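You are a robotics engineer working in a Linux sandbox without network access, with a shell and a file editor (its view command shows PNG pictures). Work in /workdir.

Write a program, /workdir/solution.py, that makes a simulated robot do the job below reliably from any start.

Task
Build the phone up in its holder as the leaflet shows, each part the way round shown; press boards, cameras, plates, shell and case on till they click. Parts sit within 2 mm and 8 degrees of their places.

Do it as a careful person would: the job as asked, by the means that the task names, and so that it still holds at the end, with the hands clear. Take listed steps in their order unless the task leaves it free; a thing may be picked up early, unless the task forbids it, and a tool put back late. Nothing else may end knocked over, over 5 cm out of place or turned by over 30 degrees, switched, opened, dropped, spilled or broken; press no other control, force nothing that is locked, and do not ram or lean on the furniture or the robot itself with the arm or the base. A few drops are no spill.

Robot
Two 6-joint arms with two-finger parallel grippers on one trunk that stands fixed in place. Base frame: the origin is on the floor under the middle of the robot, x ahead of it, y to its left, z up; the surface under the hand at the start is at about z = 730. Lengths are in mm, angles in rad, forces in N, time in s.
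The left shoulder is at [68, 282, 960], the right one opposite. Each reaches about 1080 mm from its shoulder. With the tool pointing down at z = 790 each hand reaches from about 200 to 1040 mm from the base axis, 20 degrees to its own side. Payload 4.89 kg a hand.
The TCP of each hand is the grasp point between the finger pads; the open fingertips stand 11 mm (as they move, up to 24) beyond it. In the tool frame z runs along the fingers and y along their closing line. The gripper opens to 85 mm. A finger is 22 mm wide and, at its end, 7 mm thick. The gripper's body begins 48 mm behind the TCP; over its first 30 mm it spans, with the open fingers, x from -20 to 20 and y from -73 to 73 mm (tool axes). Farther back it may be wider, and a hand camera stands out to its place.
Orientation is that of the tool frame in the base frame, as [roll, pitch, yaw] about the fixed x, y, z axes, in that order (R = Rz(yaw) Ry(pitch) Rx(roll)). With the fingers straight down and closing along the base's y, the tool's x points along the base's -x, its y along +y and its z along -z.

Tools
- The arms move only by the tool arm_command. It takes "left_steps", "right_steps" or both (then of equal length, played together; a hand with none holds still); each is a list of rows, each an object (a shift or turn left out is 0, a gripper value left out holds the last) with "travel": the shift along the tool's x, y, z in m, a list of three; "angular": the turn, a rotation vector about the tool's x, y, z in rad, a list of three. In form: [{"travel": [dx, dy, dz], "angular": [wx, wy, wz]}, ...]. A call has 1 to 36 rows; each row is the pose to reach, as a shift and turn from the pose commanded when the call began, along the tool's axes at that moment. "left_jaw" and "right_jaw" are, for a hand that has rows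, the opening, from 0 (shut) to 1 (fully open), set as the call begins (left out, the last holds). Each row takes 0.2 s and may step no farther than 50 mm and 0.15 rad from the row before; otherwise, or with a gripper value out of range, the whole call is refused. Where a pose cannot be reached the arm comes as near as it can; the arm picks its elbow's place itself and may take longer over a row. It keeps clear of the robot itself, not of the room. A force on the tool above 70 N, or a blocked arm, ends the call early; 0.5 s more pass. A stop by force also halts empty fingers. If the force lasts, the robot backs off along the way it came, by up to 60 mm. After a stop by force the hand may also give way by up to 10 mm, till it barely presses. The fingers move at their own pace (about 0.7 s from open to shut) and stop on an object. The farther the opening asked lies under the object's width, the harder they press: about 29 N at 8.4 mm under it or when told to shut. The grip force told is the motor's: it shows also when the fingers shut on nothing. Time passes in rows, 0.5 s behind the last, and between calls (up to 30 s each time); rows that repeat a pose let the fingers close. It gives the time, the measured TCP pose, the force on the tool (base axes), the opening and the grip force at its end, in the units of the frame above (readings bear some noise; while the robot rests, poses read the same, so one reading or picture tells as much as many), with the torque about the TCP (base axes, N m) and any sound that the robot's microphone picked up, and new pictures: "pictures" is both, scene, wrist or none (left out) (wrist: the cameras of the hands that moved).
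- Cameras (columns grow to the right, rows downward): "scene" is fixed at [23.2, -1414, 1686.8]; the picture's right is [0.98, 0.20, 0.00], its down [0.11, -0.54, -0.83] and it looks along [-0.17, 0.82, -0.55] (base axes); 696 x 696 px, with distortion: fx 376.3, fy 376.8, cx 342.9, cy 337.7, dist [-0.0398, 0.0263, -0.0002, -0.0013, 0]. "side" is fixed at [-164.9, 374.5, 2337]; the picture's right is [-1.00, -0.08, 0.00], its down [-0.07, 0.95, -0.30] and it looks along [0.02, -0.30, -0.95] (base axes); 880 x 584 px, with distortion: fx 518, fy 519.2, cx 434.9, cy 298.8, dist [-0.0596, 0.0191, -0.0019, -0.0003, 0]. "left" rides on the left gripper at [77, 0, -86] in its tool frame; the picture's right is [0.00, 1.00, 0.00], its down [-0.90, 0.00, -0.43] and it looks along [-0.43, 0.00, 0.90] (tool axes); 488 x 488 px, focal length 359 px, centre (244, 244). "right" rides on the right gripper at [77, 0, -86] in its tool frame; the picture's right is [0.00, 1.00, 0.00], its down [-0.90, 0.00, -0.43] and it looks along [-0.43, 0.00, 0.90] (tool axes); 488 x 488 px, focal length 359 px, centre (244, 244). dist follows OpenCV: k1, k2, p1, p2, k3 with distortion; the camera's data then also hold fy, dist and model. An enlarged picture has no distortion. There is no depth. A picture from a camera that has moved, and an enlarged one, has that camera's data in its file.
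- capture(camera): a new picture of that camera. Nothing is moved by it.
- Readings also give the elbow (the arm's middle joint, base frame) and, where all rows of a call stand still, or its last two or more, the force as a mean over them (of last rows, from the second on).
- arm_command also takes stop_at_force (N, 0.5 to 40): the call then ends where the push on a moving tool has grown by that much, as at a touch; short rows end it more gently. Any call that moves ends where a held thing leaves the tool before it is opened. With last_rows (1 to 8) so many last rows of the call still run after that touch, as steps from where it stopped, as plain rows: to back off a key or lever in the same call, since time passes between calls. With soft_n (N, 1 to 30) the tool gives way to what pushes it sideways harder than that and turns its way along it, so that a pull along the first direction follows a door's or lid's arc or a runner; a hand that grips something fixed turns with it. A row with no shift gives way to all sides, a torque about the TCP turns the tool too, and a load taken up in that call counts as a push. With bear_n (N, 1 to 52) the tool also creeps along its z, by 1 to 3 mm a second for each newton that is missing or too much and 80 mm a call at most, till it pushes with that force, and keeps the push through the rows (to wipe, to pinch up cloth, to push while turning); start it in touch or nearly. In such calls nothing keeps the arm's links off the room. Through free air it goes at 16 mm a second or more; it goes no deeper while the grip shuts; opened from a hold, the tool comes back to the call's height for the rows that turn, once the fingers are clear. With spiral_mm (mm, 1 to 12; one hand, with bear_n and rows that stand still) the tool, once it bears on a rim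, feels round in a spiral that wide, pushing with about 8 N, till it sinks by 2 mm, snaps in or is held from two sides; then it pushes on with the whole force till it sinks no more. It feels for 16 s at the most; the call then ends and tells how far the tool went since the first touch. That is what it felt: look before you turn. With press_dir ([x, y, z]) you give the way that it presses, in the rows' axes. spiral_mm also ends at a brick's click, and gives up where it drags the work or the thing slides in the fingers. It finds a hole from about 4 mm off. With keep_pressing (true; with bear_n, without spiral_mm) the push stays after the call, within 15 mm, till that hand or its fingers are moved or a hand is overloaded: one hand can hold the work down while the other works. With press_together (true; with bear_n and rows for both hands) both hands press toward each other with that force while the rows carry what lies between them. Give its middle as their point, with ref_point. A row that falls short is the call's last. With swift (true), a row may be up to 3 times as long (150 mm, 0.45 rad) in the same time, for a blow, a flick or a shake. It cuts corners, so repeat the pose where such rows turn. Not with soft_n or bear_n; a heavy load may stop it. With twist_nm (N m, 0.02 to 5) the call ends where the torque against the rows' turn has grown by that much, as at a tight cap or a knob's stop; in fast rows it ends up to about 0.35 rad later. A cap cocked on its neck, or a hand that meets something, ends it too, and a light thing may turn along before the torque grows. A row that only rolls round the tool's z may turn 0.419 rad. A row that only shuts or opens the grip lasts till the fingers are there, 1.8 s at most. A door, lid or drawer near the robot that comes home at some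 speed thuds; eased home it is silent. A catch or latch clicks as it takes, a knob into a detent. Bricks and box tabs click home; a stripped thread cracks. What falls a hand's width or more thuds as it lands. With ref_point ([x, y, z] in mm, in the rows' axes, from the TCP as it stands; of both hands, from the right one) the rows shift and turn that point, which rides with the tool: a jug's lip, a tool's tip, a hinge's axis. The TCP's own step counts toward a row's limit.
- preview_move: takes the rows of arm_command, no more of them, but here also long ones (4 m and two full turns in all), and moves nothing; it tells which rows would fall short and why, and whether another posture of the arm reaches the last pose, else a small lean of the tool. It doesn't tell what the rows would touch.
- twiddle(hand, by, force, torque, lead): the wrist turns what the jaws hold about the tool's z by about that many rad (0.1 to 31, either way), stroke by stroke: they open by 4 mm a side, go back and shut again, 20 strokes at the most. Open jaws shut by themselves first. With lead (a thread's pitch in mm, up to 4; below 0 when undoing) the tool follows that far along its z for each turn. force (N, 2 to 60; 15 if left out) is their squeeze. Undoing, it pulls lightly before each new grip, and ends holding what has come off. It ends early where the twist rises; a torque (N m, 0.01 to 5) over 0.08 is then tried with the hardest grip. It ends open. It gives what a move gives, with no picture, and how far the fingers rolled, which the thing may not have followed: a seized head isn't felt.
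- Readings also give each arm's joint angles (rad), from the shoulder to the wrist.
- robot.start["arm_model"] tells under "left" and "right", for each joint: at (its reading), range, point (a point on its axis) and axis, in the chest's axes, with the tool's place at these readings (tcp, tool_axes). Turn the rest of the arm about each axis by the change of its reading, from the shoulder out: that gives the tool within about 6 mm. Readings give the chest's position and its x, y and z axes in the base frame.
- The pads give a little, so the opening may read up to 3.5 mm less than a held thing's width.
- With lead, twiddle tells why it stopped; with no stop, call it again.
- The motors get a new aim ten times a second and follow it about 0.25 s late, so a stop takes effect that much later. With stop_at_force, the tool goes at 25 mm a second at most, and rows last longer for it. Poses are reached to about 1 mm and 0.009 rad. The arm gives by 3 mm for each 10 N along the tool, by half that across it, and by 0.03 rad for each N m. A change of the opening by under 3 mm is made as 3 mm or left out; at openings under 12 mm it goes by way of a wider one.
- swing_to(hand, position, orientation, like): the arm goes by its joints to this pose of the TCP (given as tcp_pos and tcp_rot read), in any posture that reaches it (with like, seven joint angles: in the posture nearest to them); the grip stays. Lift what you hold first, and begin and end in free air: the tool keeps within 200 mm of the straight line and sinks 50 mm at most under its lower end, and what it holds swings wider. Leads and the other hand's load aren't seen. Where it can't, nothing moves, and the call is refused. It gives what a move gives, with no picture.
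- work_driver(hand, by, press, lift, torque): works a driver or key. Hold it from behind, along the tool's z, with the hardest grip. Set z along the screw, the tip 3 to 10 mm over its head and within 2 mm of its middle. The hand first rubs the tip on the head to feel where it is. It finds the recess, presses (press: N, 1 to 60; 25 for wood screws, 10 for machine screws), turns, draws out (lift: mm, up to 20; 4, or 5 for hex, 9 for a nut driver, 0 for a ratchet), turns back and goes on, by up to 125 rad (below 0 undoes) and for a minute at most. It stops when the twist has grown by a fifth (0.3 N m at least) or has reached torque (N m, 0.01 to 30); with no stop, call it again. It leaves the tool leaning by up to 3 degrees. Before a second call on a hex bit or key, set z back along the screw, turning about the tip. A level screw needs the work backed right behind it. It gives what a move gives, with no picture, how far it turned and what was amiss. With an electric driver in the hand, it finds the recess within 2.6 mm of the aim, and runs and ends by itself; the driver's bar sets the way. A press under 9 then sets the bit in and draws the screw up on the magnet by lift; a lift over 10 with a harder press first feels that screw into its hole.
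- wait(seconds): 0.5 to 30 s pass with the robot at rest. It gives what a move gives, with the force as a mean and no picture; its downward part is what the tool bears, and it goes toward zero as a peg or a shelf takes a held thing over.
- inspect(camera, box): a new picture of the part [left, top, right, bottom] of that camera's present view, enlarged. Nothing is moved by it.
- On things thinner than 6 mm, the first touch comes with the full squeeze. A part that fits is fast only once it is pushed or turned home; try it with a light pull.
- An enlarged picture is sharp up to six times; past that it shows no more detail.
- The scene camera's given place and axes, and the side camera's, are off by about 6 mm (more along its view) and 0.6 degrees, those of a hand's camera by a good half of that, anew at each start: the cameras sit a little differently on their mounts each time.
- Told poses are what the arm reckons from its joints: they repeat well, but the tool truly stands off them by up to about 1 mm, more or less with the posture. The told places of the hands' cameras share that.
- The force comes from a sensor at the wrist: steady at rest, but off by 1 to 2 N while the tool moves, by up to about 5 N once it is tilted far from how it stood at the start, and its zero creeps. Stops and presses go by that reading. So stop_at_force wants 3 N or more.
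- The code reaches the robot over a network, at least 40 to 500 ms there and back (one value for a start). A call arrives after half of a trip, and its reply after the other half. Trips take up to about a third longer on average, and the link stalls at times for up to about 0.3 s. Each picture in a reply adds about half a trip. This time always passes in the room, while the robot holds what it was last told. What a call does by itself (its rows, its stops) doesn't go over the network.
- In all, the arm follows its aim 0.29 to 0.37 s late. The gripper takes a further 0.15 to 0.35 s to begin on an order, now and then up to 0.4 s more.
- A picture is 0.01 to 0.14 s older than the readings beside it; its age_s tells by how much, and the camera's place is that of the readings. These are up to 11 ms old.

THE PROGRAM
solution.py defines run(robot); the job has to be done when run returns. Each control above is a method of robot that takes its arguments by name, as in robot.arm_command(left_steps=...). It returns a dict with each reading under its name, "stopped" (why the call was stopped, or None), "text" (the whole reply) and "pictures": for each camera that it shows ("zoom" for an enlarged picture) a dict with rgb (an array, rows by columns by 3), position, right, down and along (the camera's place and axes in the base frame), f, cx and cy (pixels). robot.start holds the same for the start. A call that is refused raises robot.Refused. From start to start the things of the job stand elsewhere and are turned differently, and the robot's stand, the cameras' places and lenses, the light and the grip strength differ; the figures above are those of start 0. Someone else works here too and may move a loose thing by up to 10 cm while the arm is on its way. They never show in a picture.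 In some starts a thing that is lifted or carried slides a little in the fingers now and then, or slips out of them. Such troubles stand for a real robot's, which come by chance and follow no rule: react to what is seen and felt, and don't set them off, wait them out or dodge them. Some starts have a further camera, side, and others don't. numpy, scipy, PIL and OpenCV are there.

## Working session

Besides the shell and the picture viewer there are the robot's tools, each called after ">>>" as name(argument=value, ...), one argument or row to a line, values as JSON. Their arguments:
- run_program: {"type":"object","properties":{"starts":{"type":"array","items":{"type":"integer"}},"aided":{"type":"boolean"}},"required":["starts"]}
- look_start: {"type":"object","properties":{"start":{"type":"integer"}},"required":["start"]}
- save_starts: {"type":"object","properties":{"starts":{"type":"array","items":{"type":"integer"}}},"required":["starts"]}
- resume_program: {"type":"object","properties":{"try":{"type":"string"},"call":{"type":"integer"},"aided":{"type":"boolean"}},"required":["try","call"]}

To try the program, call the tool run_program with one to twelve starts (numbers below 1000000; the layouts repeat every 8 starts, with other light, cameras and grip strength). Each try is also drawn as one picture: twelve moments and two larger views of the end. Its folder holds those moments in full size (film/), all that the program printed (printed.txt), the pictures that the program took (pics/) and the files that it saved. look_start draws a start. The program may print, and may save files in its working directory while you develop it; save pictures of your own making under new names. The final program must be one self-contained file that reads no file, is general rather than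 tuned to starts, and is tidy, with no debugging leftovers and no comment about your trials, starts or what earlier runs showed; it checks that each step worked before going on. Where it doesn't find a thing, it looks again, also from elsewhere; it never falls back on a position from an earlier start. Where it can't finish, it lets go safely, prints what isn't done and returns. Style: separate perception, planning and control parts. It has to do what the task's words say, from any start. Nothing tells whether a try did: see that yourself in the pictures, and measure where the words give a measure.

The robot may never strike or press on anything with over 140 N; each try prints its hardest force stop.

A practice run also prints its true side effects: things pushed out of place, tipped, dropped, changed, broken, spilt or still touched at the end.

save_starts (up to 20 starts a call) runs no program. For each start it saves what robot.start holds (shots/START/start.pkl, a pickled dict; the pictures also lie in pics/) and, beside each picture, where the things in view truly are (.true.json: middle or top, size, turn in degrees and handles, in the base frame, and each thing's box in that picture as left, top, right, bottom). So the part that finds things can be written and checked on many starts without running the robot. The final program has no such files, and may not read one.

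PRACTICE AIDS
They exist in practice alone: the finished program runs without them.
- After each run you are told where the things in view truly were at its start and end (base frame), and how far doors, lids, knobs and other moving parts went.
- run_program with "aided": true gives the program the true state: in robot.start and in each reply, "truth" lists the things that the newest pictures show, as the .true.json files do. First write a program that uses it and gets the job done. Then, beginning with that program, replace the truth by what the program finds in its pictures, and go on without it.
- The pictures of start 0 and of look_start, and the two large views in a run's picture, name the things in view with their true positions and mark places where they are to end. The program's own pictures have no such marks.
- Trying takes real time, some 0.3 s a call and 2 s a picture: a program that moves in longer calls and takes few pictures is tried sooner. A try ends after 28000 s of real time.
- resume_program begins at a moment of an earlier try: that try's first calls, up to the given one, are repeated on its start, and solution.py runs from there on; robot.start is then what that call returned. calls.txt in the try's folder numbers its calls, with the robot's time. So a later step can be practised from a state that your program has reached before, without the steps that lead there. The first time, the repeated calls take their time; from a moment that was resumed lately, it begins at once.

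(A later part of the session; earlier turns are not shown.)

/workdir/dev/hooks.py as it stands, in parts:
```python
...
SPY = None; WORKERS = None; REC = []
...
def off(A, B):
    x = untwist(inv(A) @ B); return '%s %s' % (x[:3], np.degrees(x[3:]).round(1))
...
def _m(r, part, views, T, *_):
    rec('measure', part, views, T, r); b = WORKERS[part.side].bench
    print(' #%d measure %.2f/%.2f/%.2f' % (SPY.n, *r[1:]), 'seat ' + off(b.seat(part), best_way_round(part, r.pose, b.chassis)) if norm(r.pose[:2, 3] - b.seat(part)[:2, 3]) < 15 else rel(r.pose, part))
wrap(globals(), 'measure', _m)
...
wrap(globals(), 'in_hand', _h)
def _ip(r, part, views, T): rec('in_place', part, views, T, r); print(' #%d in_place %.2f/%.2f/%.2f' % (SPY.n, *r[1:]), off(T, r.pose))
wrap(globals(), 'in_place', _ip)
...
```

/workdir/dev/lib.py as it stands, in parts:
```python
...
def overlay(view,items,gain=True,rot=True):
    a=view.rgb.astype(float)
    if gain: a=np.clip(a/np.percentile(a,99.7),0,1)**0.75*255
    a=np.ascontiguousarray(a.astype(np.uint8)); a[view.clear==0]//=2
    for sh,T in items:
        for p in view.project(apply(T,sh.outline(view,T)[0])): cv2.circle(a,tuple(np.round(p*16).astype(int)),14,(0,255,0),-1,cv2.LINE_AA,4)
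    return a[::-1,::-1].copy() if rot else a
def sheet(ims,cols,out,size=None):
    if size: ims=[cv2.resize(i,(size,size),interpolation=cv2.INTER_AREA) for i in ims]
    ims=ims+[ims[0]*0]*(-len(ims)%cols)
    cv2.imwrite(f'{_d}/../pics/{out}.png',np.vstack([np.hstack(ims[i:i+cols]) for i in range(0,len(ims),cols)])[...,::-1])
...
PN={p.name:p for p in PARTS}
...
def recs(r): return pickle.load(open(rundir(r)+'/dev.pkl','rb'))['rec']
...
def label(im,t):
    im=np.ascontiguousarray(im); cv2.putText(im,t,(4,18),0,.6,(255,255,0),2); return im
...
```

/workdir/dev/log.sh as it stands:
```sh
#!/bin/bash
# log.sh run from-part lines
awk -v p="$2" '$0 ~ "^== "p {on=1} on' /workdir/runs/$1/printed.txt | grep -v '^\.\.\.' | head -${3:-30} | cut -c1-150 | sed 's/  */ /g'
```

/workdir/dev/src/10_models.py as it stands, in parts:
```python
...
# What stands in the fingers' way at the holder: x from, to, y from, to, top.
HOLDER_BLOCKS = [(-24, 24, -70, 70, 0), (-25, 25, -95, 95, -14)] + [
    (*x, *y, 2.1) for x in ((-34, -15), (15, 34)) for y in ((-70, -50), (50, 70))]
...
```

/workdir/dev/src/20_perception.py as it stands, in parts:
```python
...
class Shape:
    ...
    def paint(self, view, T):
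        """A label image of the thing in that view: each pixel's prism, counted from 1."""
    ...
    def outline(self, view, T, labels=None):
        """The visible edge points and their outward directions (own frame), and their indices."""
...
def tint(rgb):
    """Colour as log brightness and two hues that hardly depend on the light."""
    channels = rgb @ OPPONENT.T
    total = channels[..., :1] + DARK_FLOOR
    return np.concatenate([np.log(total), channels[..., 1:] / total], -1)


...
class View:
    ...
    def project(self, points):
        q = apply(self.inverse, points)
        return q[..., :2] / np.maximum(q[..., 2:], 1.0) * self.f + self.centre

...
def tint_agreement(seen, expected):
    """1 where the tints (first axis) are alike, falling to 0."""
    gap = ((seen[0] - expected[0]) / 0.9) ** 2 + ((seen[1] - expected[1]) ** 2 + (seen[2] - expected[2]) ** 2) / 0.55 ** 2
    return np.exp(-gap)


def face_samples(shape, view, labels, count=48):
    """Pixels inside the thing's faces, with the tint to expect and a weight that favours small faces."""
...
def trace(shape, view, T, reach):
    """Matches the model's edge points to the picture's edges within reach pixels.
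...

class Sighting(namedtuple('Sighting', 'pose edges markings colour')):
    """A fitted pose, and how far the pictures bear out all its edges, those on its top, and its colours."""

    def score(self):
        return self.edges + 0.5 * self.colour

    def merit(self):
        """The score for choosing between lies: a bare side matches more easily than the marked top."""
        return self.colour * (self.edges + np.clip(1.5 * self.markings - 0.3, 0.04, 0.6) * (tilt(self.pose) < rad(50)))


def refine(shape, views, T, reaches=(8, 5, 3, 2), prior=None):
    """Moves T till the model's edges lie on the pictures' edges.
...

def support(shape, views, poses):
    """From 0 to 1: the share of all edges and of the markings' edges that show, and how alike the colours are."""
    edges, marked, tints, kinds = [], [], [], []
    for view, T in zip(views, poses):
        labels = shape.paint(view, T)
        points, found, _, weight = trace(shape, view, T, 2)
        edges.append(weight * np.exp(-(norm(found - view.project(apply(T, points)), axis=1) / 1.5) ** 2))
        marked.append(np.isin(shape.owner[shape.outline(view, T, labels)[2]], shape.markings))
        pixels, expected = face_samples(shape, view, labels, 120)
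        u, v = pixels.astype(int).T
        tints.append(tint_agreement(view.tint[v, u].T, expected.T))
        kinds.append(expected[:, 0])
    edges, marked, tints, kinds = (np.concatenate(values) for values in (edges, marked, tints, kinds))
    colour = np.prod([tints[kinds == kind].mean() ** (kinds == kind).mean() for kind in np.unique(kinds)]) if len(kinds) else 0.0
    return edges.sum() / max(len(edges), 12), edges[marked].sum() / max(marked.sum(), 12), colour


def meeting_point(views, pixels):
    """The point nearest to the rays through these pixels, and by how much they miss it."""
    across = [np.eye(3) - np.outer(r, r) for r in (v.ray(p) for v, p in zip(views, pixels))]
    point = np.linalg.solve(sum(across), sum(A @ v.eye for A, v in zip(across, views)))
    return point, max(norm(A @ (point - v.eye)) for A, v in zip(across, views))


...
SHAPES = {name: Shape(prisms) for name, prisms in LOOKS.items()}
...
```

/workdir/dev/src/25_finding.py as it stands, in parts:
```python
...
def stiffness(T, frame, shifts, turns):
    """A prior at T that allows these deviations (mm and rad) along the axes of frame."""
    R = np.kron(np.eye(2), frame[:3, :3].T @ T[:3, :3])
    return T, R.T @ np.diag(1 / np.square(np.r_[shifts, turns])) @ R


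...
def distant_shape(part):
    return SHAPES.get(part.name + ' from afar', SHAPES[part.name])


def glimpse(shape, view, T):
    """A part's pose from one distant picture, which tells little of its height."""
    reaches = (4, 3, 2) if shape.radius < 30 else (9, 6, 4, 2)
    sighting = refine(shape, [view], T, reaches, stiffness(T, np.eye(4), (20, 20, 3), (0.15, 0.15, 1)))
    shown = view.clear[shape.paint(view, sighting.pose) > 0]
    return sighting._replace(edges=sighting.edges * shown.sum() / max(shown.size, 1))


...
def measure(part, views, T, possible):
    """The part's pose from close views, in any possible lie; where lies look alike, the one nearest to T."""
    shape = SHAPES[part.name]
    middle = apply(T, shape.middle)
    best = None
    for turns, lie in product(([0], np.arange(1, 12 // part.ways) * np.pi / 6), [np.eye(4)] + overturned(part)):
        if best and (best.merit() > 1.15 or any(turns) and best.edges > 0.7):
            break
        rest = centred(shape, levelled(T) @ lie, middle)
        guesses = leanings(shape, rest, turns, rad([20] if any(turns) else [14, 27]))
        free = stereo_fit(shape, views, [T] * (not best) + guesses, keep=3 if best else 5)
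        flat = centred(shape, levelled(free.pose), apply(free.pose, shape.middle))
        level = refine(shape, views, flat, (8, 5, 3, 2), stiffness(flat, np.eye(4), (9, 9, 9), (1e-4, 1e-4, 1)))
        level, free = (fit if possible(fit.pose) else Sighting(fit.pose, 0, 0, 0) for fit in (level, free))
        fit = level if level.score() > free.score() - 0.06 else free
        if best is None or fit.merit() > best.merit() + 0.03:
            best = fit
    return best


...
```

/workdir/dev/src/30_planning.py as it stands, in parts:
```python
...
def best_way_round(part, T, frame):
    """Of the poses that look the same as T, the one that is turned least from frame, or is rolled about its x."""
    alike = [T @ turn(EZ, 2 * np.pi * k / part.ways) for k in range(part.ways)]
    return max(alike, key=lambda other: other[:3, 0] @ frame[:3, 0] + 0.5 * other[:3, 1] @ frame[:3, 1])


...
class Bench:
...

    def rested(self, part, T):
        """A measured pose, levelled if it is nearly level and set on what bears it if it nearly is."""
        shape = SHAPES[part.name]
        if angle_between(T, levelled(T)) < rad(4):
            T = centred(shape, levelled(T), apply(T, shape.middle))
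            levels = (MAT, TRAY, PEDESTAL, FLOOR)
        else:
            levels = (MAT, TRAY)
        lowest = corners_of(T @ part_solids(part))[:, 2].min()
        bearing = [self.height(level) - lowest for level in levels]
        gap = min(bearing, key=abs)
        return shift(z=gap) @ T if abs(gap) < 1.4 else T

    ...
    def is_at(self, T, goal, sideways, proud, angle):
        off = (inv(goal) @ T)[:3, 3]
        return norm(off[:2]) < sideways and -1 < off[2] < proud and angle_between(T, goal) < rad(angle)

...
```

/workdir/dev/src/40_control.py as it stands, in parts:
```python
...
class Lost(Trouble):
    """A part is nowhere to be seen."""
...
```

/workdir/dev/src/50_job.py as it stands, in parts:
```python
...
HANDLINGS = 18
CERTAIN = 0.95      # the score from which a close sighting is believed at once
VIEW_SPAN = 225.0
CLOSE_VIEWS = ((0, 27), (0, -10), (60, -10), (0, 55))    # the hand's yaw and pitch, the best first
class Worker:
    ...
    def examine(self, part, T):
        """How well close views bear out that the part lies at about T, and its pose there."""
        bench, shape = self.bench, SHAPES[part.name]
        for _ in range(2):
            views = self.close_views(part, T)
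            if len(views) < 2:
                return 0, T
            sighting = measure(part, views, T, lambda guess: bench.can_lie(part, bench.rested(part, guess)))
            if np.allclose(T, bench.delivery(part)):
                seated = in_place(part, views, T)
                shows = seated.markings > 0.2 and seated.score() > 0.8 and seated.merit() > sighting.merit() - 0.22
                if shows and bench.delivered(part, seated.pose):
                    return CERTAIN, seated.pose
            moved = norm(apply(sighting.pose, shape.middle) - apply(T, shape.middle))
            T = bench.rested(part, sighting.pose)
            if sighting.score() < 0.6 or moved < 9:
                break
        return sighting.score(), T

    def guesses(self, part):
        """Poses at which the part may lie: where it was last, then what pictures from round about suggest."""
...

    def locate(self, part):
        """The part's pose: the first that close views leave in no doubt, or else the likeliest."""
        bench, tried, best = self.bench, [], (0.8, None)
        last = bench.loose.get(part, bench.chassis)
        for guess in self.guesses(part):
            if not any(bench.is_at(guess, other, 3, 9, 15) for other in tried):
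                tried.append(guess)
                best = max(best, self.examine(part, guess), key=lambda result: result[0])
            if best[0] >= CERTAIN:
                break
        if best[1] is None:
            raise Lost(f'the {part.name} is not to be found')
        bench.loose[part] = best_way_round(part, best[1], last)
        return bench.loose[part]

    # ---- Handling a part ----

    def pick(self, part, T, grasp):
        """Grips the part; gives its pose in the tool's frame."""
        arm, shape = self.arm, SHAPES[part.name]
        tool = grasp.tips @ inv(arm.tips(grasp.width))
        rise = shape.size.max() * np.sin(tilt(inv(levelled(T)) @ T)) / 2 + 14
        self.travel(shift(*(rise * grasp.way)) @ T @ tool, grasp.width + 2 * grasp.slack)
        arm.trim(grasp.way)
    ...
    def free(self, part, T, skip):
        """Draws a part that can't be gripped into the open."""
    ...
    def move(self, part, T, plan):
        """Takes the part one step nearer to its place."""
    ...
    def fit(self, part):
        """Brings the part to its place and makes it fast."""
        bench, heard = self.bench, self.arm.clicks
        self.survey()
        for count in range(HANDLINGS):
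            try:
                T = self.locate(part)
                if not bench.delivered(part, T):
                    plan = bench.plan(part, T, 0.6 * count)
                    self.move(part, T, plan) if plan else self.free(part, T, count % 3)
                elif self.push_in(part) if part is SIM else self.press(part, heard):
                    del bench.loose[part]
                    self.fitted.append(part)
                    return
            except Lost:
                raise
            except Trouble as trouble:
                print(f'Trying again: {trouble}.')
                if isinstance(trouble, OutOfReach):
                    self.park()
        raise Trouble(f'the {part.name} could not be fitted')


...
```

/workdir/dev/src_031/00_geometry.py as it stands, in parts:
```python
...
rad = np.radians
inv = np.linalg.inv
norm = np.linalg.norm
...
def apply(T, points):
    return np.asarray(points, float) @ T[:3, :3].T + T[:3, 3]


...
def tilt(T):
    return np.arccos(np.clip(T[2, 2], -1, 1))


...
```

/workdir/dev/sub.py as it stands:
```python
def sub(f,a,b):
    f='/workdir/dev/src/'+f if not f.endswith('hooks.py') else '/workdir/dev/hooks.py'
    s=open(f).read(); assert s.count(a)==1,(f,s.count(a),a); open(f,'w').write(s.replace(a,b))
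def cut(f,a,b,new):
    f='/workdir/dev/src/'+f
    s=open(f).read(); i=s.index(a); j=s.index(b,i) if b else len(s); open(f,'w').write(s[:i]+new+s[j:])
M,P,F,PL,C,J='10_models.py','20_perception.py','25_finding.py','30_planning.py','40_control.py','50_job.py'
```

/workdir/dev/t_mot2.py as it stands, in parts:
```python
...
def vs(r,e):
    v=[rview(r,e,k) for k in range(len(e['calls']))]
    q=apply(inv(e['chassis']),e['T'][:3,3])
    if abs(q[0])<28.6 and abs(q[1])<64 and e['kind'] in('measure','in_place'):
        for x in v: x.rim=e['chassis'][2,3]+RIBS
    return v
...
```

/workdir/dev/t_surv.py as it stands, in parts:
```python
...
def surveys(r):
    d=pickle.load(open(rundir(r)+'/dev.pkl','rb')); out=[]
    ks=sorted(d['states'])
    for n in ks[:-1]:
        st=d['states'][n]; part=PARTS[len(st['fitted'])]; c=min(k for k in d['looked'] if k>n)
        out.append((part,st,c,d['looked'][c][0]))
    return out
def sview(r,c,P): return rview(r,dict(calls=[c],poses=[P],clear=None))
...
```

```bash
cd /workdir/dev && cp -r src src_034 && python3 - <<'EOF'
from sub import *
sub(P,'''class Sighting(namedtuple('Sighting', 'pose edges markings colour')):
    """A fitted pose, and how far the pictures bear out all its edges, those on its top, and its colours."""

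    def score(self):
        return self.edges + 0.5 * self.colour
''','''class Sighting(namedtuple('Sighting', 'pose edges markings colour weakest')):
    """A fitted pose, and how far the pictures bear out all its edges, those on its top and its colours,
    and the edges of the direction that shows worst."""

    def score(self):
        return self.edges + 0.5 * self.colour

    def framed(self):
        """Marked down if it isn't bounded all round: a stripe on the table has two edges of a plate."""
        return self._replace(edges=min(self.edges, 0.2 + 1.3 * self.weakest))
''')
cut(P,'def support(shape','def meeting_point','''def support(shape, views, poses):
    """What the views bear out of the thing at these poses, as the figures of a sighting, each from 0 to 1."""
    edges, marked, axes, tints, kinds = [], [], [], [], []
    for view, T in zip(views, poses):
        labels = shape.paint(view, T)
        _, along, index = shape.outline(view, T, labels)
        points, found, _, weight = trace(shape, view, T, 2)
        edges.append(weight * np.exp(-(norm(found - view.project(apply(T, points)), axis=1) / 1.5) ** 2))
        marked.append(np.isin(shape.owner[index], shape.markings))
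        axes.append(np.abs(along).argmax(1))
        pixels, expected = face_samples(shape, view, labels, 120)
        u, v = pixels.astype(int).T
        tints.append(tint_agreement(view.tint[v, u].T, expected.T))
        kinds.append(expected[:, 0])
    edges, marked, axes, tints, kinds = (np.concatenate(values) for values in (edges, marked, axes, tints, kinds))
    colour = np.prod([tints[kinds == kind].mean() ** (kinds == kind).mean() for kind in np.unique(kinds)]) if len(kinds) else 0.0
    directions = [edges[axes == k] for k in range(3) if abs(poses[0][2, k]) < 0.7]
    weakest = min((share.mean() for share in directions if len(share) > 5), default=0.0)
    return edges.sum() / max(len(edges), 12), edges[marked].sum() / max(marked.sum(), 12), colour, weakest


''')
sub(F,'''    sighting = refine(shape, [view], T, reaches, stiffness(T, np.eye(4), (20, 20, 3), (0.15, 0.15, 1)))
''','''    sighting = refine(shape, [view], T, reaches, stiffness(T, np.eye(4), (20, 20, 3), (0.15, 0.15, 1))).framed()
''')
sub(F,'''        level, free = (fit if possible(fit.pose) else Sighting(fit.pose, 0, 0, 0) for fit in (level, free))
''','''        level, free = (fit if possible(fit.pose) else fit._replace(edges=0.65 * fit.edges, markings=0.65 * fit.markings)
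                       for fit in (level.framed(), free.framed()))
''')
sub(M,"(-25, 25, -95, 95, -14)","(-23.5, 23.5, -89, 89, -14)")
sub('hooks.py',"(SPY.n, *r[1:]), 'seat '","(SPY.n, *r[1:4]), 'seat '")
sub('hooks.py',"(SPY.n, *r[1:]), off(T, r.pose))","(SPY.n, *r[1:4]), off(T, r.pose))")
EOF
sed -i 's/\*f\[1:\]/*f[1:4]/' t_mot2.py; cat t_surv.py t_search.py | head -60; nproc
```

```text
"""t_surv.py run...: the first survey of each arm, replayed"""
from lib import *
def surveys(r):
    d=pickle.load(open(rundir(r)+'/dev.pkl','rb')); out=[]
    ks=sorted(d['states'])
    for n in ks[:-1]:
        st=d['states'][n]; part=PARTS[len(st['fitted'])]; c=min(k for k in d['looked'] if k>n)
        out.append((part,st,c,d['looked'][c][0]))
    return out
def sview(r,c,P): return rview(r,dict(calls=[c],poses=[P],clear=None))
if __name__=='__main__':
  for r in sys.argv[1:]:
    r=r.replace('_','_start'); line=[]; seen=set(); t0=time.time()
    for part,st,c,P in surveys(r):
        if part.side in seen: continue
        seen.add(part.side); v=sview(r,c,P); parts=[p for p in PARTS if p.side==part.side]; b=st[part.side]
        Worker.mask(v,Bench(part.side,b['chassis'],[],None).blocks(HOLDER_BLOCKS+CHASSIS_BLOCKS[:1]))
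        found=sort_out(parts,v,b['chassis'][2,3]+TRAY+4,{})
        for p in parts:
            if p not in found: line.append(p.name+' MISSING'); continue
            sh=SHAPES[p.name]; g=glimpse(distant_shape(p),v.unhidden(),found[p]); e=norm((apply(inv(b['tray']),apply(found[p],sh.middle)))[:2]-p.stand)
            line.append('%s %.1f/%.1f%s%s'%(p.name[:3],g.score(),g.markings,'' if e<3 else ' @%.0f'%e,' T' if tilt(g.pose)>1 else ''))
    print(r[9:],' '.join(line),'%.0fs'%(time.time()-t0))
from lib import *
cal=pickle.load(open('cal.pkl','rb')); fits=pickle.load(open('fits.pkl','rb'))
for s in range(8,16):
    line=[]; t0=time.time()
    for h,side in (('l','left'),('r','right')):
        m,C=cal[s,h]
        v=ld(s,h+'tray',m); parts=[p for p in PARTS if p.side==side]
        Worker.mask(v,Bench(side,C,[],None).blocks(HOLDER_BLOCKS+CHASSIS_BLOCKS[:1])); found=sort_out(parts,v,C[2,3]+TRAY+4,{})
        for part in parts:
            sh=SHAPES[part.name]
            if part not in found: line.append(part.name+' MISSING'); continue
            e=norm((apply(found[part],sh.middle)-apply(fits[s,part.name],sh.middle))[:2]); g=glimpse(distant_shape(part),v.unhidden(),found[part])
            line.append('%s %.1f/%.1f%s%s'%(part.name[:3],g.score(),g.markings,'' if e<3 else ' OFF %.1f'%e,' T' if tilt(g.pose)>1 else ''))
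    print(s,' '.join(line),'%.0fs'%(time.time()-t0))
2
```

```bash
cd /workdir/dev && python3 - <<'EOF'
from sub import *
sub(F,'''fit._replace(edges=0.65 * fit.edges, markings=0.65 * fit.markings)
''','''Sighting(fit.pose, *0.63 * np.array(fit[1:]))
''')
EOF
cat > t_wk.py <<'EOF'
"""effect of framed() on recorded measure results and on surveys"""
from lib import *
from t_mot2 import vs
from t_surv import surveys, sview
for g in sys.argv[1:]:
  for d in sorted(glob.glob('/workdir/runs/%s_start*'%g)):
    r=os.path.basename(d); n=0
    for e in recs(r):
        if e['kind']=='measure' and e['score'][0]+e['score'][1]/2>0.8:
            f=refine(SHAPES[e['part']],vs(r,e),e['out'],(2,)); n+=1
            if f.framed().edges<f.edges-0.05: print(r[:3],r[9:],e['calls'][-1],e['part'],'%.2f->%.2f'%(f.edges,f.framed().edges),'tilt %.0f'%np.degrees(tilt(f.pose)),(inv(e['chassis'])@f.pose)[:3,3].round())
    for part,st,c,P in surveys(r)[1:]:
        b=st[part.side]; v=sview(r,c,P)
        if part.name in b['loose']:
            sh=distant_shape(part); T=b['loose'][part.name]
            f=refine(sh,[v],T,(4,3,2) if sh.radius<30 else (9,6,4,2),stiffness(T,np.eye(4),(20,20,3),(0.15,0.15,1)))
            if f.framed().edges<f.edges-0.05: print('  far',r[:3],r[9:],c,part.name,'%.2f->%.2f col %.2f'%(f.edges,f.framed().edges,f.colour))
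EOF
(python3 t_wk.py 023 > /tmp/a1 2>&1 & python3 t_wk.py 031 > /tmp/a2 2>&1; wait); wc -l /tmp/a1 /tmp/a2; head -40 /tmp/a1; head -40 /tmp/a2
```

```text
  2 /tmp/a1
  1 /tmp/a2
  3 total
023 36 310 loudspeaker 0.60->0.48 tilt 3 [-119.  239.  -17.]
023 38 613 SIM carrier 0.50->0.45 tilt 4 [  50. -249.  -10.]
031 44 307 loudspeaker 0.54->0.43 tilt 0 [-139.  256.  -10.]
```

```bash
cd /workdir/dev && python3 - <<'EOF'
from sub import *
sub(P,'''        """Marked down if it isn't bounded all round: a stripe on the table has two edges of a plate."""
        return self._replace(edges=min(self.edges, 0.2 + 1.3 * self.weakest))
''','''        """Marked down if it has no markings and isn't bounded all round, like a stripe on the table."""
        return self._replace(edges=min(self.edges, 0.2 + 1.3 * max(self.weakest, self.markings)))
''')
cut(J,'    def locate(self','    # ---- Handling a part','''    def locate(self, part):
        """The part's pose: the first that close views leave in no doubt, or else the likeliest."""
        bench, tried, likeliest, certainty = self.bench, [], None, -np.inf
        last = bench.loose.get(part, bench.chassis)
        for guess in self.guesses(part):
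            if any(bench.is_at(guess, other, 3, 9, 15) for other in tried):
                continue
            tried.append(guess)
            score, T = self.examine(part, guess)
            if score > PLAUSIBLE and score - bench.doubt(T) > certainty:
                likeliest, certainty = T, score - bench.doubt(T)
            if certainty >= CERTAIN:
                break
        if likeliest is None:
            raise Lost(f'the {part.name} is not to be found')
        bench.loose[part] = best_way_round(part, likeliest, last)
        return bench.loose[part]

''')
sub(J,'''CERTAIN = 0.95      # the score from which a close sighting is believed at once
''','''PLAUSIBLE, CERTAIN = 0.8, 0.95      # the scores from which a close sighting is believed at a pinch, and at once
''')
EOF
grep -n "failed" src/*.py
```

```text
src/30_planning.py:148:def plan_handling(part, T, goals, obstacles, guide, reachable, failed=()):
src/30_planning.py:152:    Grasps like the failed ones (tip frames, as they stood) cost more.
src/30_planning.py:158:        for other in (other for other in failed if angle_between(T @ R, other) < rad(7)):
src/30_planning.py:226:        self.failed = []    # the tip frames of grasps that did not hold
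src/30_planning.py:342:            return plan_handling(part, start, [(self.delivery(part), 0)], obstacles, part.guide, self.reachable, self.failed)
src/30_planning.py:346:            return plan_handling(part, T, fresh, obstacles, fall, self.reachable, self.failed)
src/50_job.py:63:        """Two views of the part from different sides, or three once a grasp has failed."""
src/50_job.py:67:            if len(views) < 2 + bool(self.bench.failed):
src/50_job.py:292:            bench.loose[part], bench.failed = plan.goal, []
src/50_job.py:294:            bench.failed.append(T @ plan.grasp.tips)
```

```bash
cd /workdir/dev && cat > t_bare.py <<'EOF'
from lib import *
from t_mot2 import vs
for g in sys.argv[1:]:
  for d in sorted(glob.glob('/workdir/runs/%s_start*'%g)):
    r=os.path.basename(d); seen=[]
    try: R=recs(r)
    except Exception: continue
    for e in R:
        if e['kind']=='measure' and e['score'][0]+e['score'][1]/2>0.8 and tilt(e['out'])>rad(50):
            if any(p==e['part'] and norm(T[:3,3]-e['out'][:3,3])<25 for p,T in seen): continue
            seen.append((e['part'],e['out']))
            f=refine(SHAPES[e['part']],vs(r,e),e['out'],(2,)).framed()
            print(r[:3],r[9:],e['calls'][-1],e['part'][:9],'%.2f->%.2f'%(e['score'][0]+e['score'][1]/2,f.score()),'t%.0f'%np.degrees(tilt(f.pose)),(inv(e['chassis'])@f.pose)[:3,3].round().astype(int))
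EOF
(python3 t_bare.py 023 028 031 > /tmp/a1 2>&1 & python3 t_bare.py 034 > /tmp/a2 2>&1; wait); cat /tmp/a1 /tmp/a2 | sed 's/  */ /g'
```

```text
023 38 185 earpiece 1.39->1.40 t179 [ 41 241 -12]
023 38 220 earpiece 1.35->1.35 t116 [-146 194 -6]
028 1 691 antenna p 1.44->1.44 t179 [-115 0 -20]
028 1 933 antenna p 1.14->0.64 t159 [ 44 305 -21]
028 1 941 antenna p 1.15->0.64 t167 [-106 305 -19]
028 1 949 antenna p 1.16->0.65 t160 [-70 305 -21]
028 1 959 antenna p 1.13->0.62 t159 [ 87 305 -21]
028 1 967 antenna p 1.14->0.64 t159 [ -2 305 -21]
028 1 985 antenna p 0.80->0.81 t179 [ 63 124 -19]
028 1 999 antenna p 1.15->0.64 t158 [-139 305 -21]
028 1 1035 antenna p 1.15->0.65 t167 [-27 304 -19]
028 1 1071 antenna p 1.13->0.65 t157 [-176 306 -22]
028 1 1101 antenna p 1.06->0.58 t180 [ 14 327 -27]
028 1 1256 SIM carri 1.22->1.23 t176 [-143 9 -17]
028 14 243 vibration 1.37->0.39 t90 [21 29 -4]
028 14 319 earpiece 1.34->1.32 t180 [ 42 241 -11]
028 14 348 earpiece 1.23->1.25 t89 [-142 195 -7]
028 14 586 board shi 0.94->0.94 t180 [-121 1 -20]
028 14 606 board shi 1.21->1.12 t175 [-95 -57 -22]
028 14 914 antenna p 1.13->0.65 t178 [-109 -1 -21]
028 14 1309 SIM carri 1.07->1.10 t179 [-135 8 -15]
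028 14 1391 SIM carri 1.30->1.29 t178 [-79 -56 -16]
028 14 1430 SIM carri 1.26->1.29 t180 [ 51 -251 -9]
028 2 519 antenna p 1.39->1.39 t179 [-114 0 -21]
028 2 934 SIM carri 1.19->0.89 t179 [-104 0 -15]
028 2 1006 SIM carri 1.14->1.18 t179 [ -35 -120 -16]
028 2 1030 SIM carri 1.17->1.20 t180 [ 51 -250 -9]
028 2 1055 SIM carri 0.92->0.92 t90 [-133 -4 -12]
028 3 189 vibration 1.12->0.85 t92 [-138 128 -15]
028 3 207 vibration 0.86->0.44 t107 [-178 119 -13]
028 3 211 vibration 0.82->0.67 t90 [-216 145 -23]
028 3 566 board shi 1.18->1.14 t180 [-124 0 -19]
028 3 883 antenna p 1.11->0.65 t179 [-108 300 -8]
028 3 895 antenna p 1.15->0.64 t158 [-39 306 -21]
028 3 909 antenna p 1.14->0.63 t171 [-11 304 -17]
028 3 929 antenna p 1.17->0.66 t157 [-77 306 -21]
028 3 951 antenna p 1.13->0.62 t171 [ 98 303 -16]
028 3 985 antenna p 1.11->0.60 t169 [ 28 304 -18]
028 3 1321 SIM carri 0.85->0.64 t172 [ 12 80 -14]
028 3 1515 SIM carri 0.82->0.82 t180 [ 57 -147 -34]
028 3 1525 SIM carri 0.81->0.81 t179 [-153 -236 -6]
028 3 1565 SIM carri 0.85->0.70 t177 [-242 -11 -22]
028 3 1575 SIM carri 0.90->0.97 t140 [ 39 140 -15]
028 3 1579 SIM carri 0.81->0.80 t179 [-48 198 -15]
028 3 1697 SIM carri 0.80->0.80 t149 [ 75 -278 -30]
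028 3 1965 SIM carri 0.81->0.80 t153 [ 58 -184 -41]
028 4 156 large cam 0.95->0.95 t89 [-21 70 -7]
028 4 292 vibration 1.41->1.05 t115 [17 30 5]
028 4 304 vibration 0.80->0.60 t108 [-173 119 -10]
028 4 308 vibration 0.81->0.72 t89 [-216 85 -23]
028 4 336 vibration 0.82->0.66 t91 [-216 252 -23]
028 4 346 vibration 0.81->0.74 t89 [-215 -76 -23]
028 4 364 vibration 0.81->0.67 t91 [-215 -49 -22]
028 4 384 vibration 0.82->0.66 t90 [-216 210 -23]
028 4 392 vibration 0.93->0.66 t71 [-163 291 -10]
028 4 404 vibration 0.93->0.47 t108 [-186 285 26]
028 4 838 board shi 1.21->1.18 t180 [-124 -1 -19]
028 4 1339 SIM carri 1.18->0.65 t179 [-105 0 -14]
028 7 129 large cam 0.96->0.94 t106 [24 57 -7]
028 7 139 large cam 1.10->1.06 t91 [-20 128 -10]
028 7 520 board shi 1.06->1.10 t179 [-108 0 -19]
028 7 839 antenna p 1.00->0.98 t175 [-107 -1 -20]
028 7 867 antenna p 1.41->1.41 t180 [-50 255 -9]
028 7 1162 SIM carri 1.16->1.16 t51 [ 51 -256 -12]
031 46 191 earpiece 1.38->1.38 t179 [ 42 241 -11]
031 46 223 earpiece 1.23->1.20 t90 [-43 244 -13]
034 10 178 large cam 0.83->0.75 t126 [ 82 122 -11]
034 10 186 large cam 0.98->0.92 t178 [19 40 9]
034 10 600 board shi 1.11->1.02 t179 [-107 0 -19]
034 10 710 board shi 1.41->1.43 t179 [-139 256 -9]
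034 10 1095 antenna p 0.92->0.48 t180 [-124 0 -20]
034 10 1143 antenna p 1.45->1.45 t179 [-49 255 -9]
034 13 198 small cam 1.06->1.01 t91 [ -3 116 -11]
034 13 361 earpiece 1.25->1.25 t179 [-52 106 -14]
034 13 412 earpiece 1.36->1.38 t178 [-139 195 -4]
034 13 705 board shi 0.91->0.58 t155 [-73 302 -11]
034 13 715 board shi 0.92->0.58 t156 [-47 302 -12]
034 13 725 board shi 0.83->0.65 t157 [ 3 307 -15]
034 13 749 board shi 1.22->1.13 t178 [-101 17 -20]
034 13 874 board shi 0.84->0.67 t180 [-222 169 -21]
034 13 896 board shi 0.90->0.69 t180 [-223 196 -19]
034 13 907 board shi 0.86->0.68 t179 [-222 221 -22]
034 13 928 board shi 0.80->0.75 t162 [-226 259 -14]
034 13 944 board shi 0.89->0.68 t180 [-223 127 -20]
034 13 954 board shi 0.89->0.68 t180 [-223 97 -20]
034 13 1012 board shi 1.40->1.42 t180 [-139 255 -9]
034 13 1273 antenna p 1.45->1.46 t180 [-114 0 -19]
034 13 1359 antenna p 1.18->0.67 t172 [-130 303 -15]
034 13 1415 antenna p 1.02->0.62 t168 [-173 304 -18]
034 13 1554 antenna p 1.09->0.63 t145 [-83 304 -16]
034 13 1720 antenna p 0.99->0.59 t168 [ -5 304 -18]
034 13 1743 antenna p 0.82->0.67 t180 [-219 256 -20]
034 13 1750 antenna p 0.85->0.69 t180 [-219 96 -19]
034 13 1769 antenna p 0.85->0.69 t180 [-219 68 -19]
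034 13 1819 antenna p 0.99->0.60 t169 [-57 304 -18]
034 13 1913 antenna p 0.89->0.59 t179 [ 98 301 -9]
034 13 2069 SIM carri 1.17->1.19 t178 [-137 7 -16]
034 13 2284 SIM carri 1.19->1.11 t180 [ 51 -250 -8]
034 13 2525 SIM carri 1.24->1.15 t179 [ 32 -214 -15]
034 15 234 small cam 1.02->1.01 t88 [-32 78 -15]
034 15 358 earpiece 1.36->1.37 t179 [-109 172 -11]
034 15 392 earpiece 1.22->1.22 t90 [-143 140 -7]
034 15 543 earpiece 1.31->1.29 t50 [ 0 60 5]
034 15 695 earpiece 1.23->1.24 t90 [-142 194 -6]
034 15 784 charging 1.40->1.38 t180 [ 21 164 -13]
034 15 1367 board shi 1.17->1.19 t179 [-108 1 -19]
034 15 1448 board shi 1.39->1.41 t179 [-139 255 -9]
034 15 1848 antenna p 1.07->0.55 t177 [-123 0 -20]
034 15 1960 antenna p 1.15->0.65 t166 [-133 304 -18]
034 15 2002 antenna p 1.02->0.57 t148 [-95 303 -16]
034 15 2292 antenna p 0.97->0.59 t149 [-179 303 -16]
034 15 2431 SIM carri 1.30->1.31 t179 [-151 42 -18]
034 15 2489 SIM carri 1.25->1.25 t180 [ 49 -250 -9]
034 15 2869 SIM carri 0.81->0.81 t180 [-153 -163 -6]
034 8 435 board shi 1.04->1.20 t179 [-106 -10 -19]
034 8 463 board shi 1.40->1.42 t180 [-140 255 -9]
034 8 913 antenna p 1.00->0.53 t177 [-124 1 -20]
034 8 942 antenna p 1.47->1.47 t180 [-49 255 -9]
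034 8 1377 SIM carri 0.99->0.83 t177 [-135 8 -17]
034 8 1425 SIM carri 1.20->1.19 t179 [ 52 -250 -8]
```

```bash
cd /workdir/dev && cat > t_re.py <<'EOF'
"""t_re.py run_start:call ... : re-measure and draw"""
from lib import *
from t_mot2 import vs
ims=[]
for a in sys.argv[1:]:
    r,c=a.split(':'); r=r.replace('_','_start')
    e=next(e for e in recs(r) if e['kind']=='measure' and e['calls'][-1]==int(c)); v=vs(r,e); part=PN[e['part']]
    f=measure(part,v,e['T'],lambda T:True); print(a,e['part'],np.round(f[1:],2),'t%.0f'%np.degrees(tilt(f.pose)),(inv(e['chassis'])@f.pose)[:3,3].round(1))
    ims+=[label(overlay(x,[(SHAPES[part.name],f.pose)]),a) for x in v[:2]]
sheet(ims,4,'a',330)
EOF
python3 t_re.py 034_10:1095 034_15:1848 034_8:913 034_8:1377 028_4:1339 028_2:934
```

```text
034_10:1095 antenna plate [0.21 0.   0.7  0.01] t179 [-124.    -0.3  -19.4]
034_15:1848 antenna plate [0.23 0.   0.78 0.02] t180 [-123.3    0.3  -19.7]
034_8:913 antenna plate [0.21 0.   0.75 0.01] t179 [-123.6    1.1  -19.4]
034_8:1377 SIM carrier [0.71 0.   0.58 0.62] t180 [-134.4    7.6  -17.3]
028_4:1339 SIM carrier [0.79 0.   0.79 0.72] t180 [-105.4   -0.1  -14. ]
028_2:934 SIM carrier [0.77 0.   0.83 0.77] t180 [-103.3   -0.1  -15.9]
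```

View /workdir/pics/a.png

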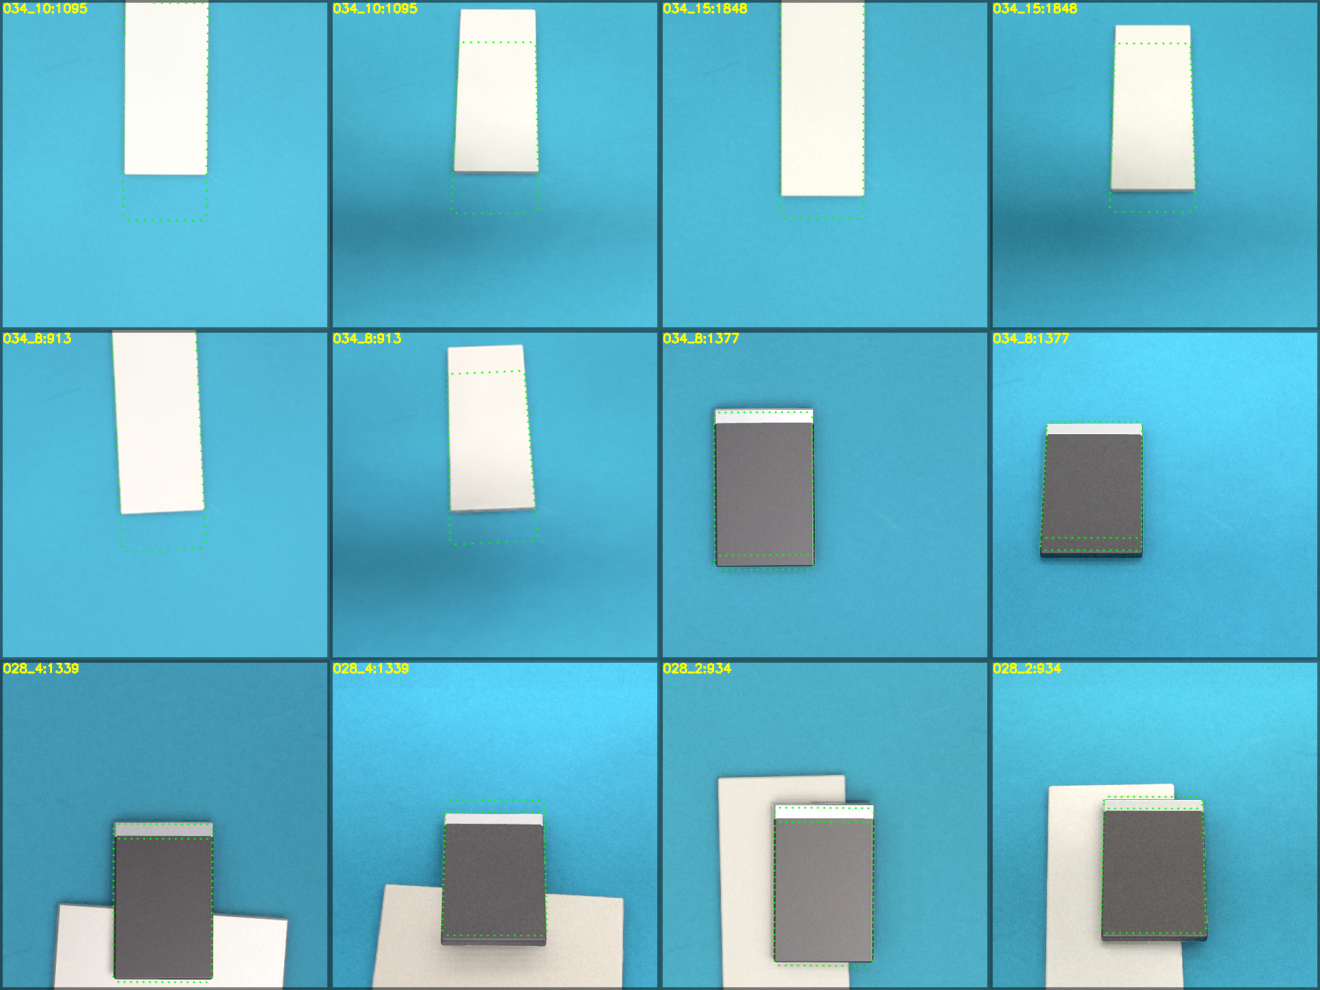

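```bash
cd /workdir/dev && python3 - <<'EOF'
from sub import *
sub(F,"any(turns) and best.edges > 0.7):","any(turns) and best.score() > 1.2):")
sub(J,'''            if score > PLAUSIBLE and score - bench.doubt(T) > certainty:
                likeliest, certainty = T, score - bench.doubt(T)
''','''            if score > PLAUSIBLE and score - bench.doubt(part, T) > certainty:
                likeliest, certainty = T, score - bench.doubt(part, T)
''')
sub(J,'''        bench.loose[part] = best_way_round(part, likeliest, last)
''','''        bench.sighted.append((part, likeliest))
        bench.loose[part] = best_way_round(part, likeliest, last)
''')
sub(J,"return CERTAIN, seated.pose","return CERTAIN + 0.1, seated.pose")
sub(PL,'''        self.failed = []    # the tip frames of grasps that did not hold
''','''        self.failed = []    # the tip frames of grasps that did not hold
        self.sighted = []   # each part and pose that a handling has set out from
''')
sub(PL,'''    def rested(self, part, T):''','''    def doubt(self, part, T):
        """What speaks against a part at T: bare sides are easily mistaken, and so is what no handling moves."""
        middle = SHAPES[part.name].middle
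        before = sum(other == part and norm(apply(T, middle) - apply(P, middle)) < 2 for other, P in self.sighted)
        return 0.1 * (tilt(T) > rad(50)) + 0.03 * before

    def rested(self, part, T):''')
sub(J,'''                    self.move(part, T, plan) if plan else self.free(part, T, count % 3)
''','''                    if plan:
                        self.move(part, T, plan)
                    else:
                        self.free(part, T, count % 3)
''')
EOF
python3 t_re.py 034_8:1377 034_13:2069 034_13:2284 034_13:2525 034_15:2431 034_15:2489; cd ..; dev/log.sh 034_start13 "SIM" 60
```

```text
034_8:1377 SIM carrier [0.75 0.   0.89 0.62] t168 [-133.8    7.5  -15.6]
034_13:2069 SIM carrier [0.84 0.   0.82 0.81] t177 [-137.3    7.3  -16. ]
034_13:2284 SIM carrier [0.75 0.   0.88 0.59] t180 [  50.8 -250.2   -8.3]
034_13:2525 SIM carrier [0.78 0.   0.92 0.75] t180 [  31.5 -213.7  -15.3]
034_15:2431 SIM carrier [0.91 0.   0.79 0.85] t178 [-151.3   41.8  -17.4]
034_15:2489 SIM carrier [0.8  0.   0.9  0.68] t180 [  49.5 -249.6   -8.6]
== SIM carrier (call 2059, cpu 382)
 #2069 measure 0.74/0.00/0.87 [-137.1 7.3 -15.9] [ -1.3 180. 0. ]
 plan 21.6 w 22.9 bite 3.6 slack 2.5 at [ 0. 0.7 -5. ] pick -89/55 -> [-136. -1. -13.] 45/-50
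 #2077 follow 0.92/0.77 [-0.48 -0.1 0.12] [ 0.3 -2.7 -0.4] open 27.6
 #2081 stopped in row 3 (right hand): the held thing left the tool; the commanded pose is now the measured one
 #2081 T: tcp-aim [0. 0. 0.] F [ 0.5 -0.2 3.5] open 17.3 stopped in row 3 (right hand): the held thing left the tool;
Trying again: the fingers did not close on the SIM carrier.
 #2090 measure 0.84/0.00/0.70 [-140.3 10.4 -16.1] [ -5.6 174.2 3.8]
 plan 15.3 w 14.3 bite 2.8 slack 2.5 at [-2.8 0. -6.1] pick 5/49 -> [-136. -1. -9.] 45/-50
 #2097 follow 0.85/0.81 [-0.07 -0.47 -0.02] [0.5 0.8 0.1] open 18.8
 #2100 stopped in row 1 (right hand): the held thing left the tool; the commanded pose is now the measured one
 #2101 T: tcp-aim [ 0.1 -0. 0.1] F [1.8 0.2 3.5] open 8.4 
Trying again: the fingers did not close on the SIM carrier.
 #2110 measure 0.89/0.00/0.73 [-144.1 10.3 -16.6] [ 51.2 167.9 5.8]
 plan 11.3 w 22.9 bite 2.0 slack 1.7 at [ 0. -2.8 -0. ] pick 56/8 -> [ 51. -250. -8.] -90/12
 #2113 follow 0.81/0.50 [-0.31 -0.27 -0.16] [1. 0.2 0.2] open 26.4
 #2118 stopped in row 5 (right hand): the held thing left the tool; the commanded pose is now the measured one
 #2120 gripped 0.49/0.45 [0.89 0.24 0.06] [1.2 0.8 0.6] open 21.7
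 #2124 in_hand 0.36 open 21.3
 #2124 T: tcp-aim [ 0.35 0.09 -0.99] F [ 0.5 -1. 1.7] open 21.3 
Trying again: the SIM carrier is not seen in the fingers.
 #2138 measure 0.90/0.00/0.74 [-146.9 12.5 -17.3] [ 52.5 167.3 5.7]
 plan 11.3 w 22.9 bite 1.5 slack 2.5 at [ 0. -8.4 -2.2] pick 54/15 -> [ 51. -250. -8.] -90/20
 #2141 follow 0.78/0.72 [-0.11 -0.19 -0.12] [ 3.1 -0.2 0.3] open 28.3
 #2146 stopped in row 5 (right hand): the held thing left the tool; the commanded pose is now the measured one
 #2148 gripped 0.84/0.67 [-0.13 -1.24 -0.25] [2.9 0.4 0.6] open 23.2
 #2149 stopped in row 3 (right hand): the held thing left the tool; the commanded pose is now the measured one
 #2152 in_hand 0.33 SLID [-4.5 0.11 -2.02] 8.8 open 21.3
 #2152 T: tcp-aim [0.37 0.04 0.52] F [ 0.7 -1. 1.1] open 21.3 
Trying again: the SIM carrier is not seen in the fingers.
 #2167 measure 0.90/0.00/0.75 [-148.3 9.8 -17.2] [ 52.9 167.4 5.3]
 plan 11.8 w 22.9 bite 1.2 slack 2.5 at [ 0. 10.5 -2.6] pick 55/-25 -> [ 51. -250. -8.] -90/-20
 #2170 follow 0.83/0.40 [ 0.2 -0.25 -0.04] [0.8 0.7 0.1] open 27.6
 #2175 stopped in row 4 (right hand): the held thing left the tool; the commanded pose is now the measured one
 #2177 gripped 0.47/0.30 [ 0.07 0.84 -0.24] [ 3.8 -0.2 -0.5] open 22.0
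 #2181 in_hand 0.80 SLID [-3.74 -0.01 -5.52] 11.5 open 22.0
 drop 0.0 left -0.5 [ 0.9 -0.7 2.8] [-0.69 -0. 0.47]
 #2192 measure 0.35/0.00/0.80 [ 49.1 -251.8 -6.3] [ -2.1 -160.5 3. ]
 #2198 measure 0.00/0.00/0.00 [ 56.5 -182.1 3.4] [ 0.1 -180. -0. ]
 #2204 measure 0.25/0.00/0.77 [ 48. -251.8 -6.9] [180. 0. 0.]
 #2210 measure 0.00/0.00/0.00 [ -15.1 -324.9 -24.4] [ -9.6 -179.7 0. ]
 #2216 measure 0.31/0.00/0.79 [ 49.1 -251.8 -5.8] [ -2. -163.7 1.9]
 #2229 measure 0.37/0.00/0.85 [-152.1 -237. -5.6] [127. 127.5 -0. ]
 #2241 measure 0.44/0.00/0.52 [12.4 80.1 -9.6] [ 1.5 -153.2 -1.8]
 #2245 measure 0.51/0.00/0.52 [ 11.2 80.2 -12.3] [ 0. -180. 0.]
 #2249 measure 0.34/0.00/0.59 [-15.1 75.4 6.9] [ 127.2 -127.4 0. ]
 #2253 measure 0.41/0.00/0.66 [18.3 57.8 11.7] [-125.6 126.5 -7.7]
 #2259 measure 0.91/0.00/0.67 [-151.5 13. -16.3] [ 58.2 166.1 4.9]
 plan 11.3 w 22.9 bite 1.5 slack 2.5 at [ 0. -8.4 -2.2] pick 51/16 -> [ 51. -250. -8.] -90/20
 #2262 follow 0.80/0.60 [-0.53 -0.12 -0.14] [ 0.2 0.2 -0.1] open 27.9
 #2267 stopped in row 5 (right hand): the held thing left the tool; the commanded pose is now the measured one
 #2269 gripped 0.67/0.70 [ 0.05 -0.85 -0.24] [1.8 0.8 3.7] open 23.2
 #2273 in_hand 0.93 open 23.2
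 drop 0.0 left 0.5 [ 0.7 -0.2 1.3] [-0.23 -0.29 -0.47]
 #2284 measure 0.75/0.00/0.88 [ 50.8 -250.2 -8.3] [-180. -0.6 0. ]
 plan 13.7 w 22.9 bite 6.0 slack 2.5 at [ 0. 2.1 -1.6] pick -90/-50 -> [-135. 1. -13.] 90/55
 #2287 follow 0.97/0.71 [ 0.3 -0.12 0.15] [-0.5 0.1 0.1] open 27.9
 #2292 gripped 0.95/0.67 [ 0.04 0.52 -0.67] [-0.1 -3.3 -0.3] open 23.2
 #2296 in_hand 0.00 open 23.2
 #2296 T: tcp-aim [ 0.23 0.4 -0.5 ] F [2.3 0.6 1.5] open 23.2 
```

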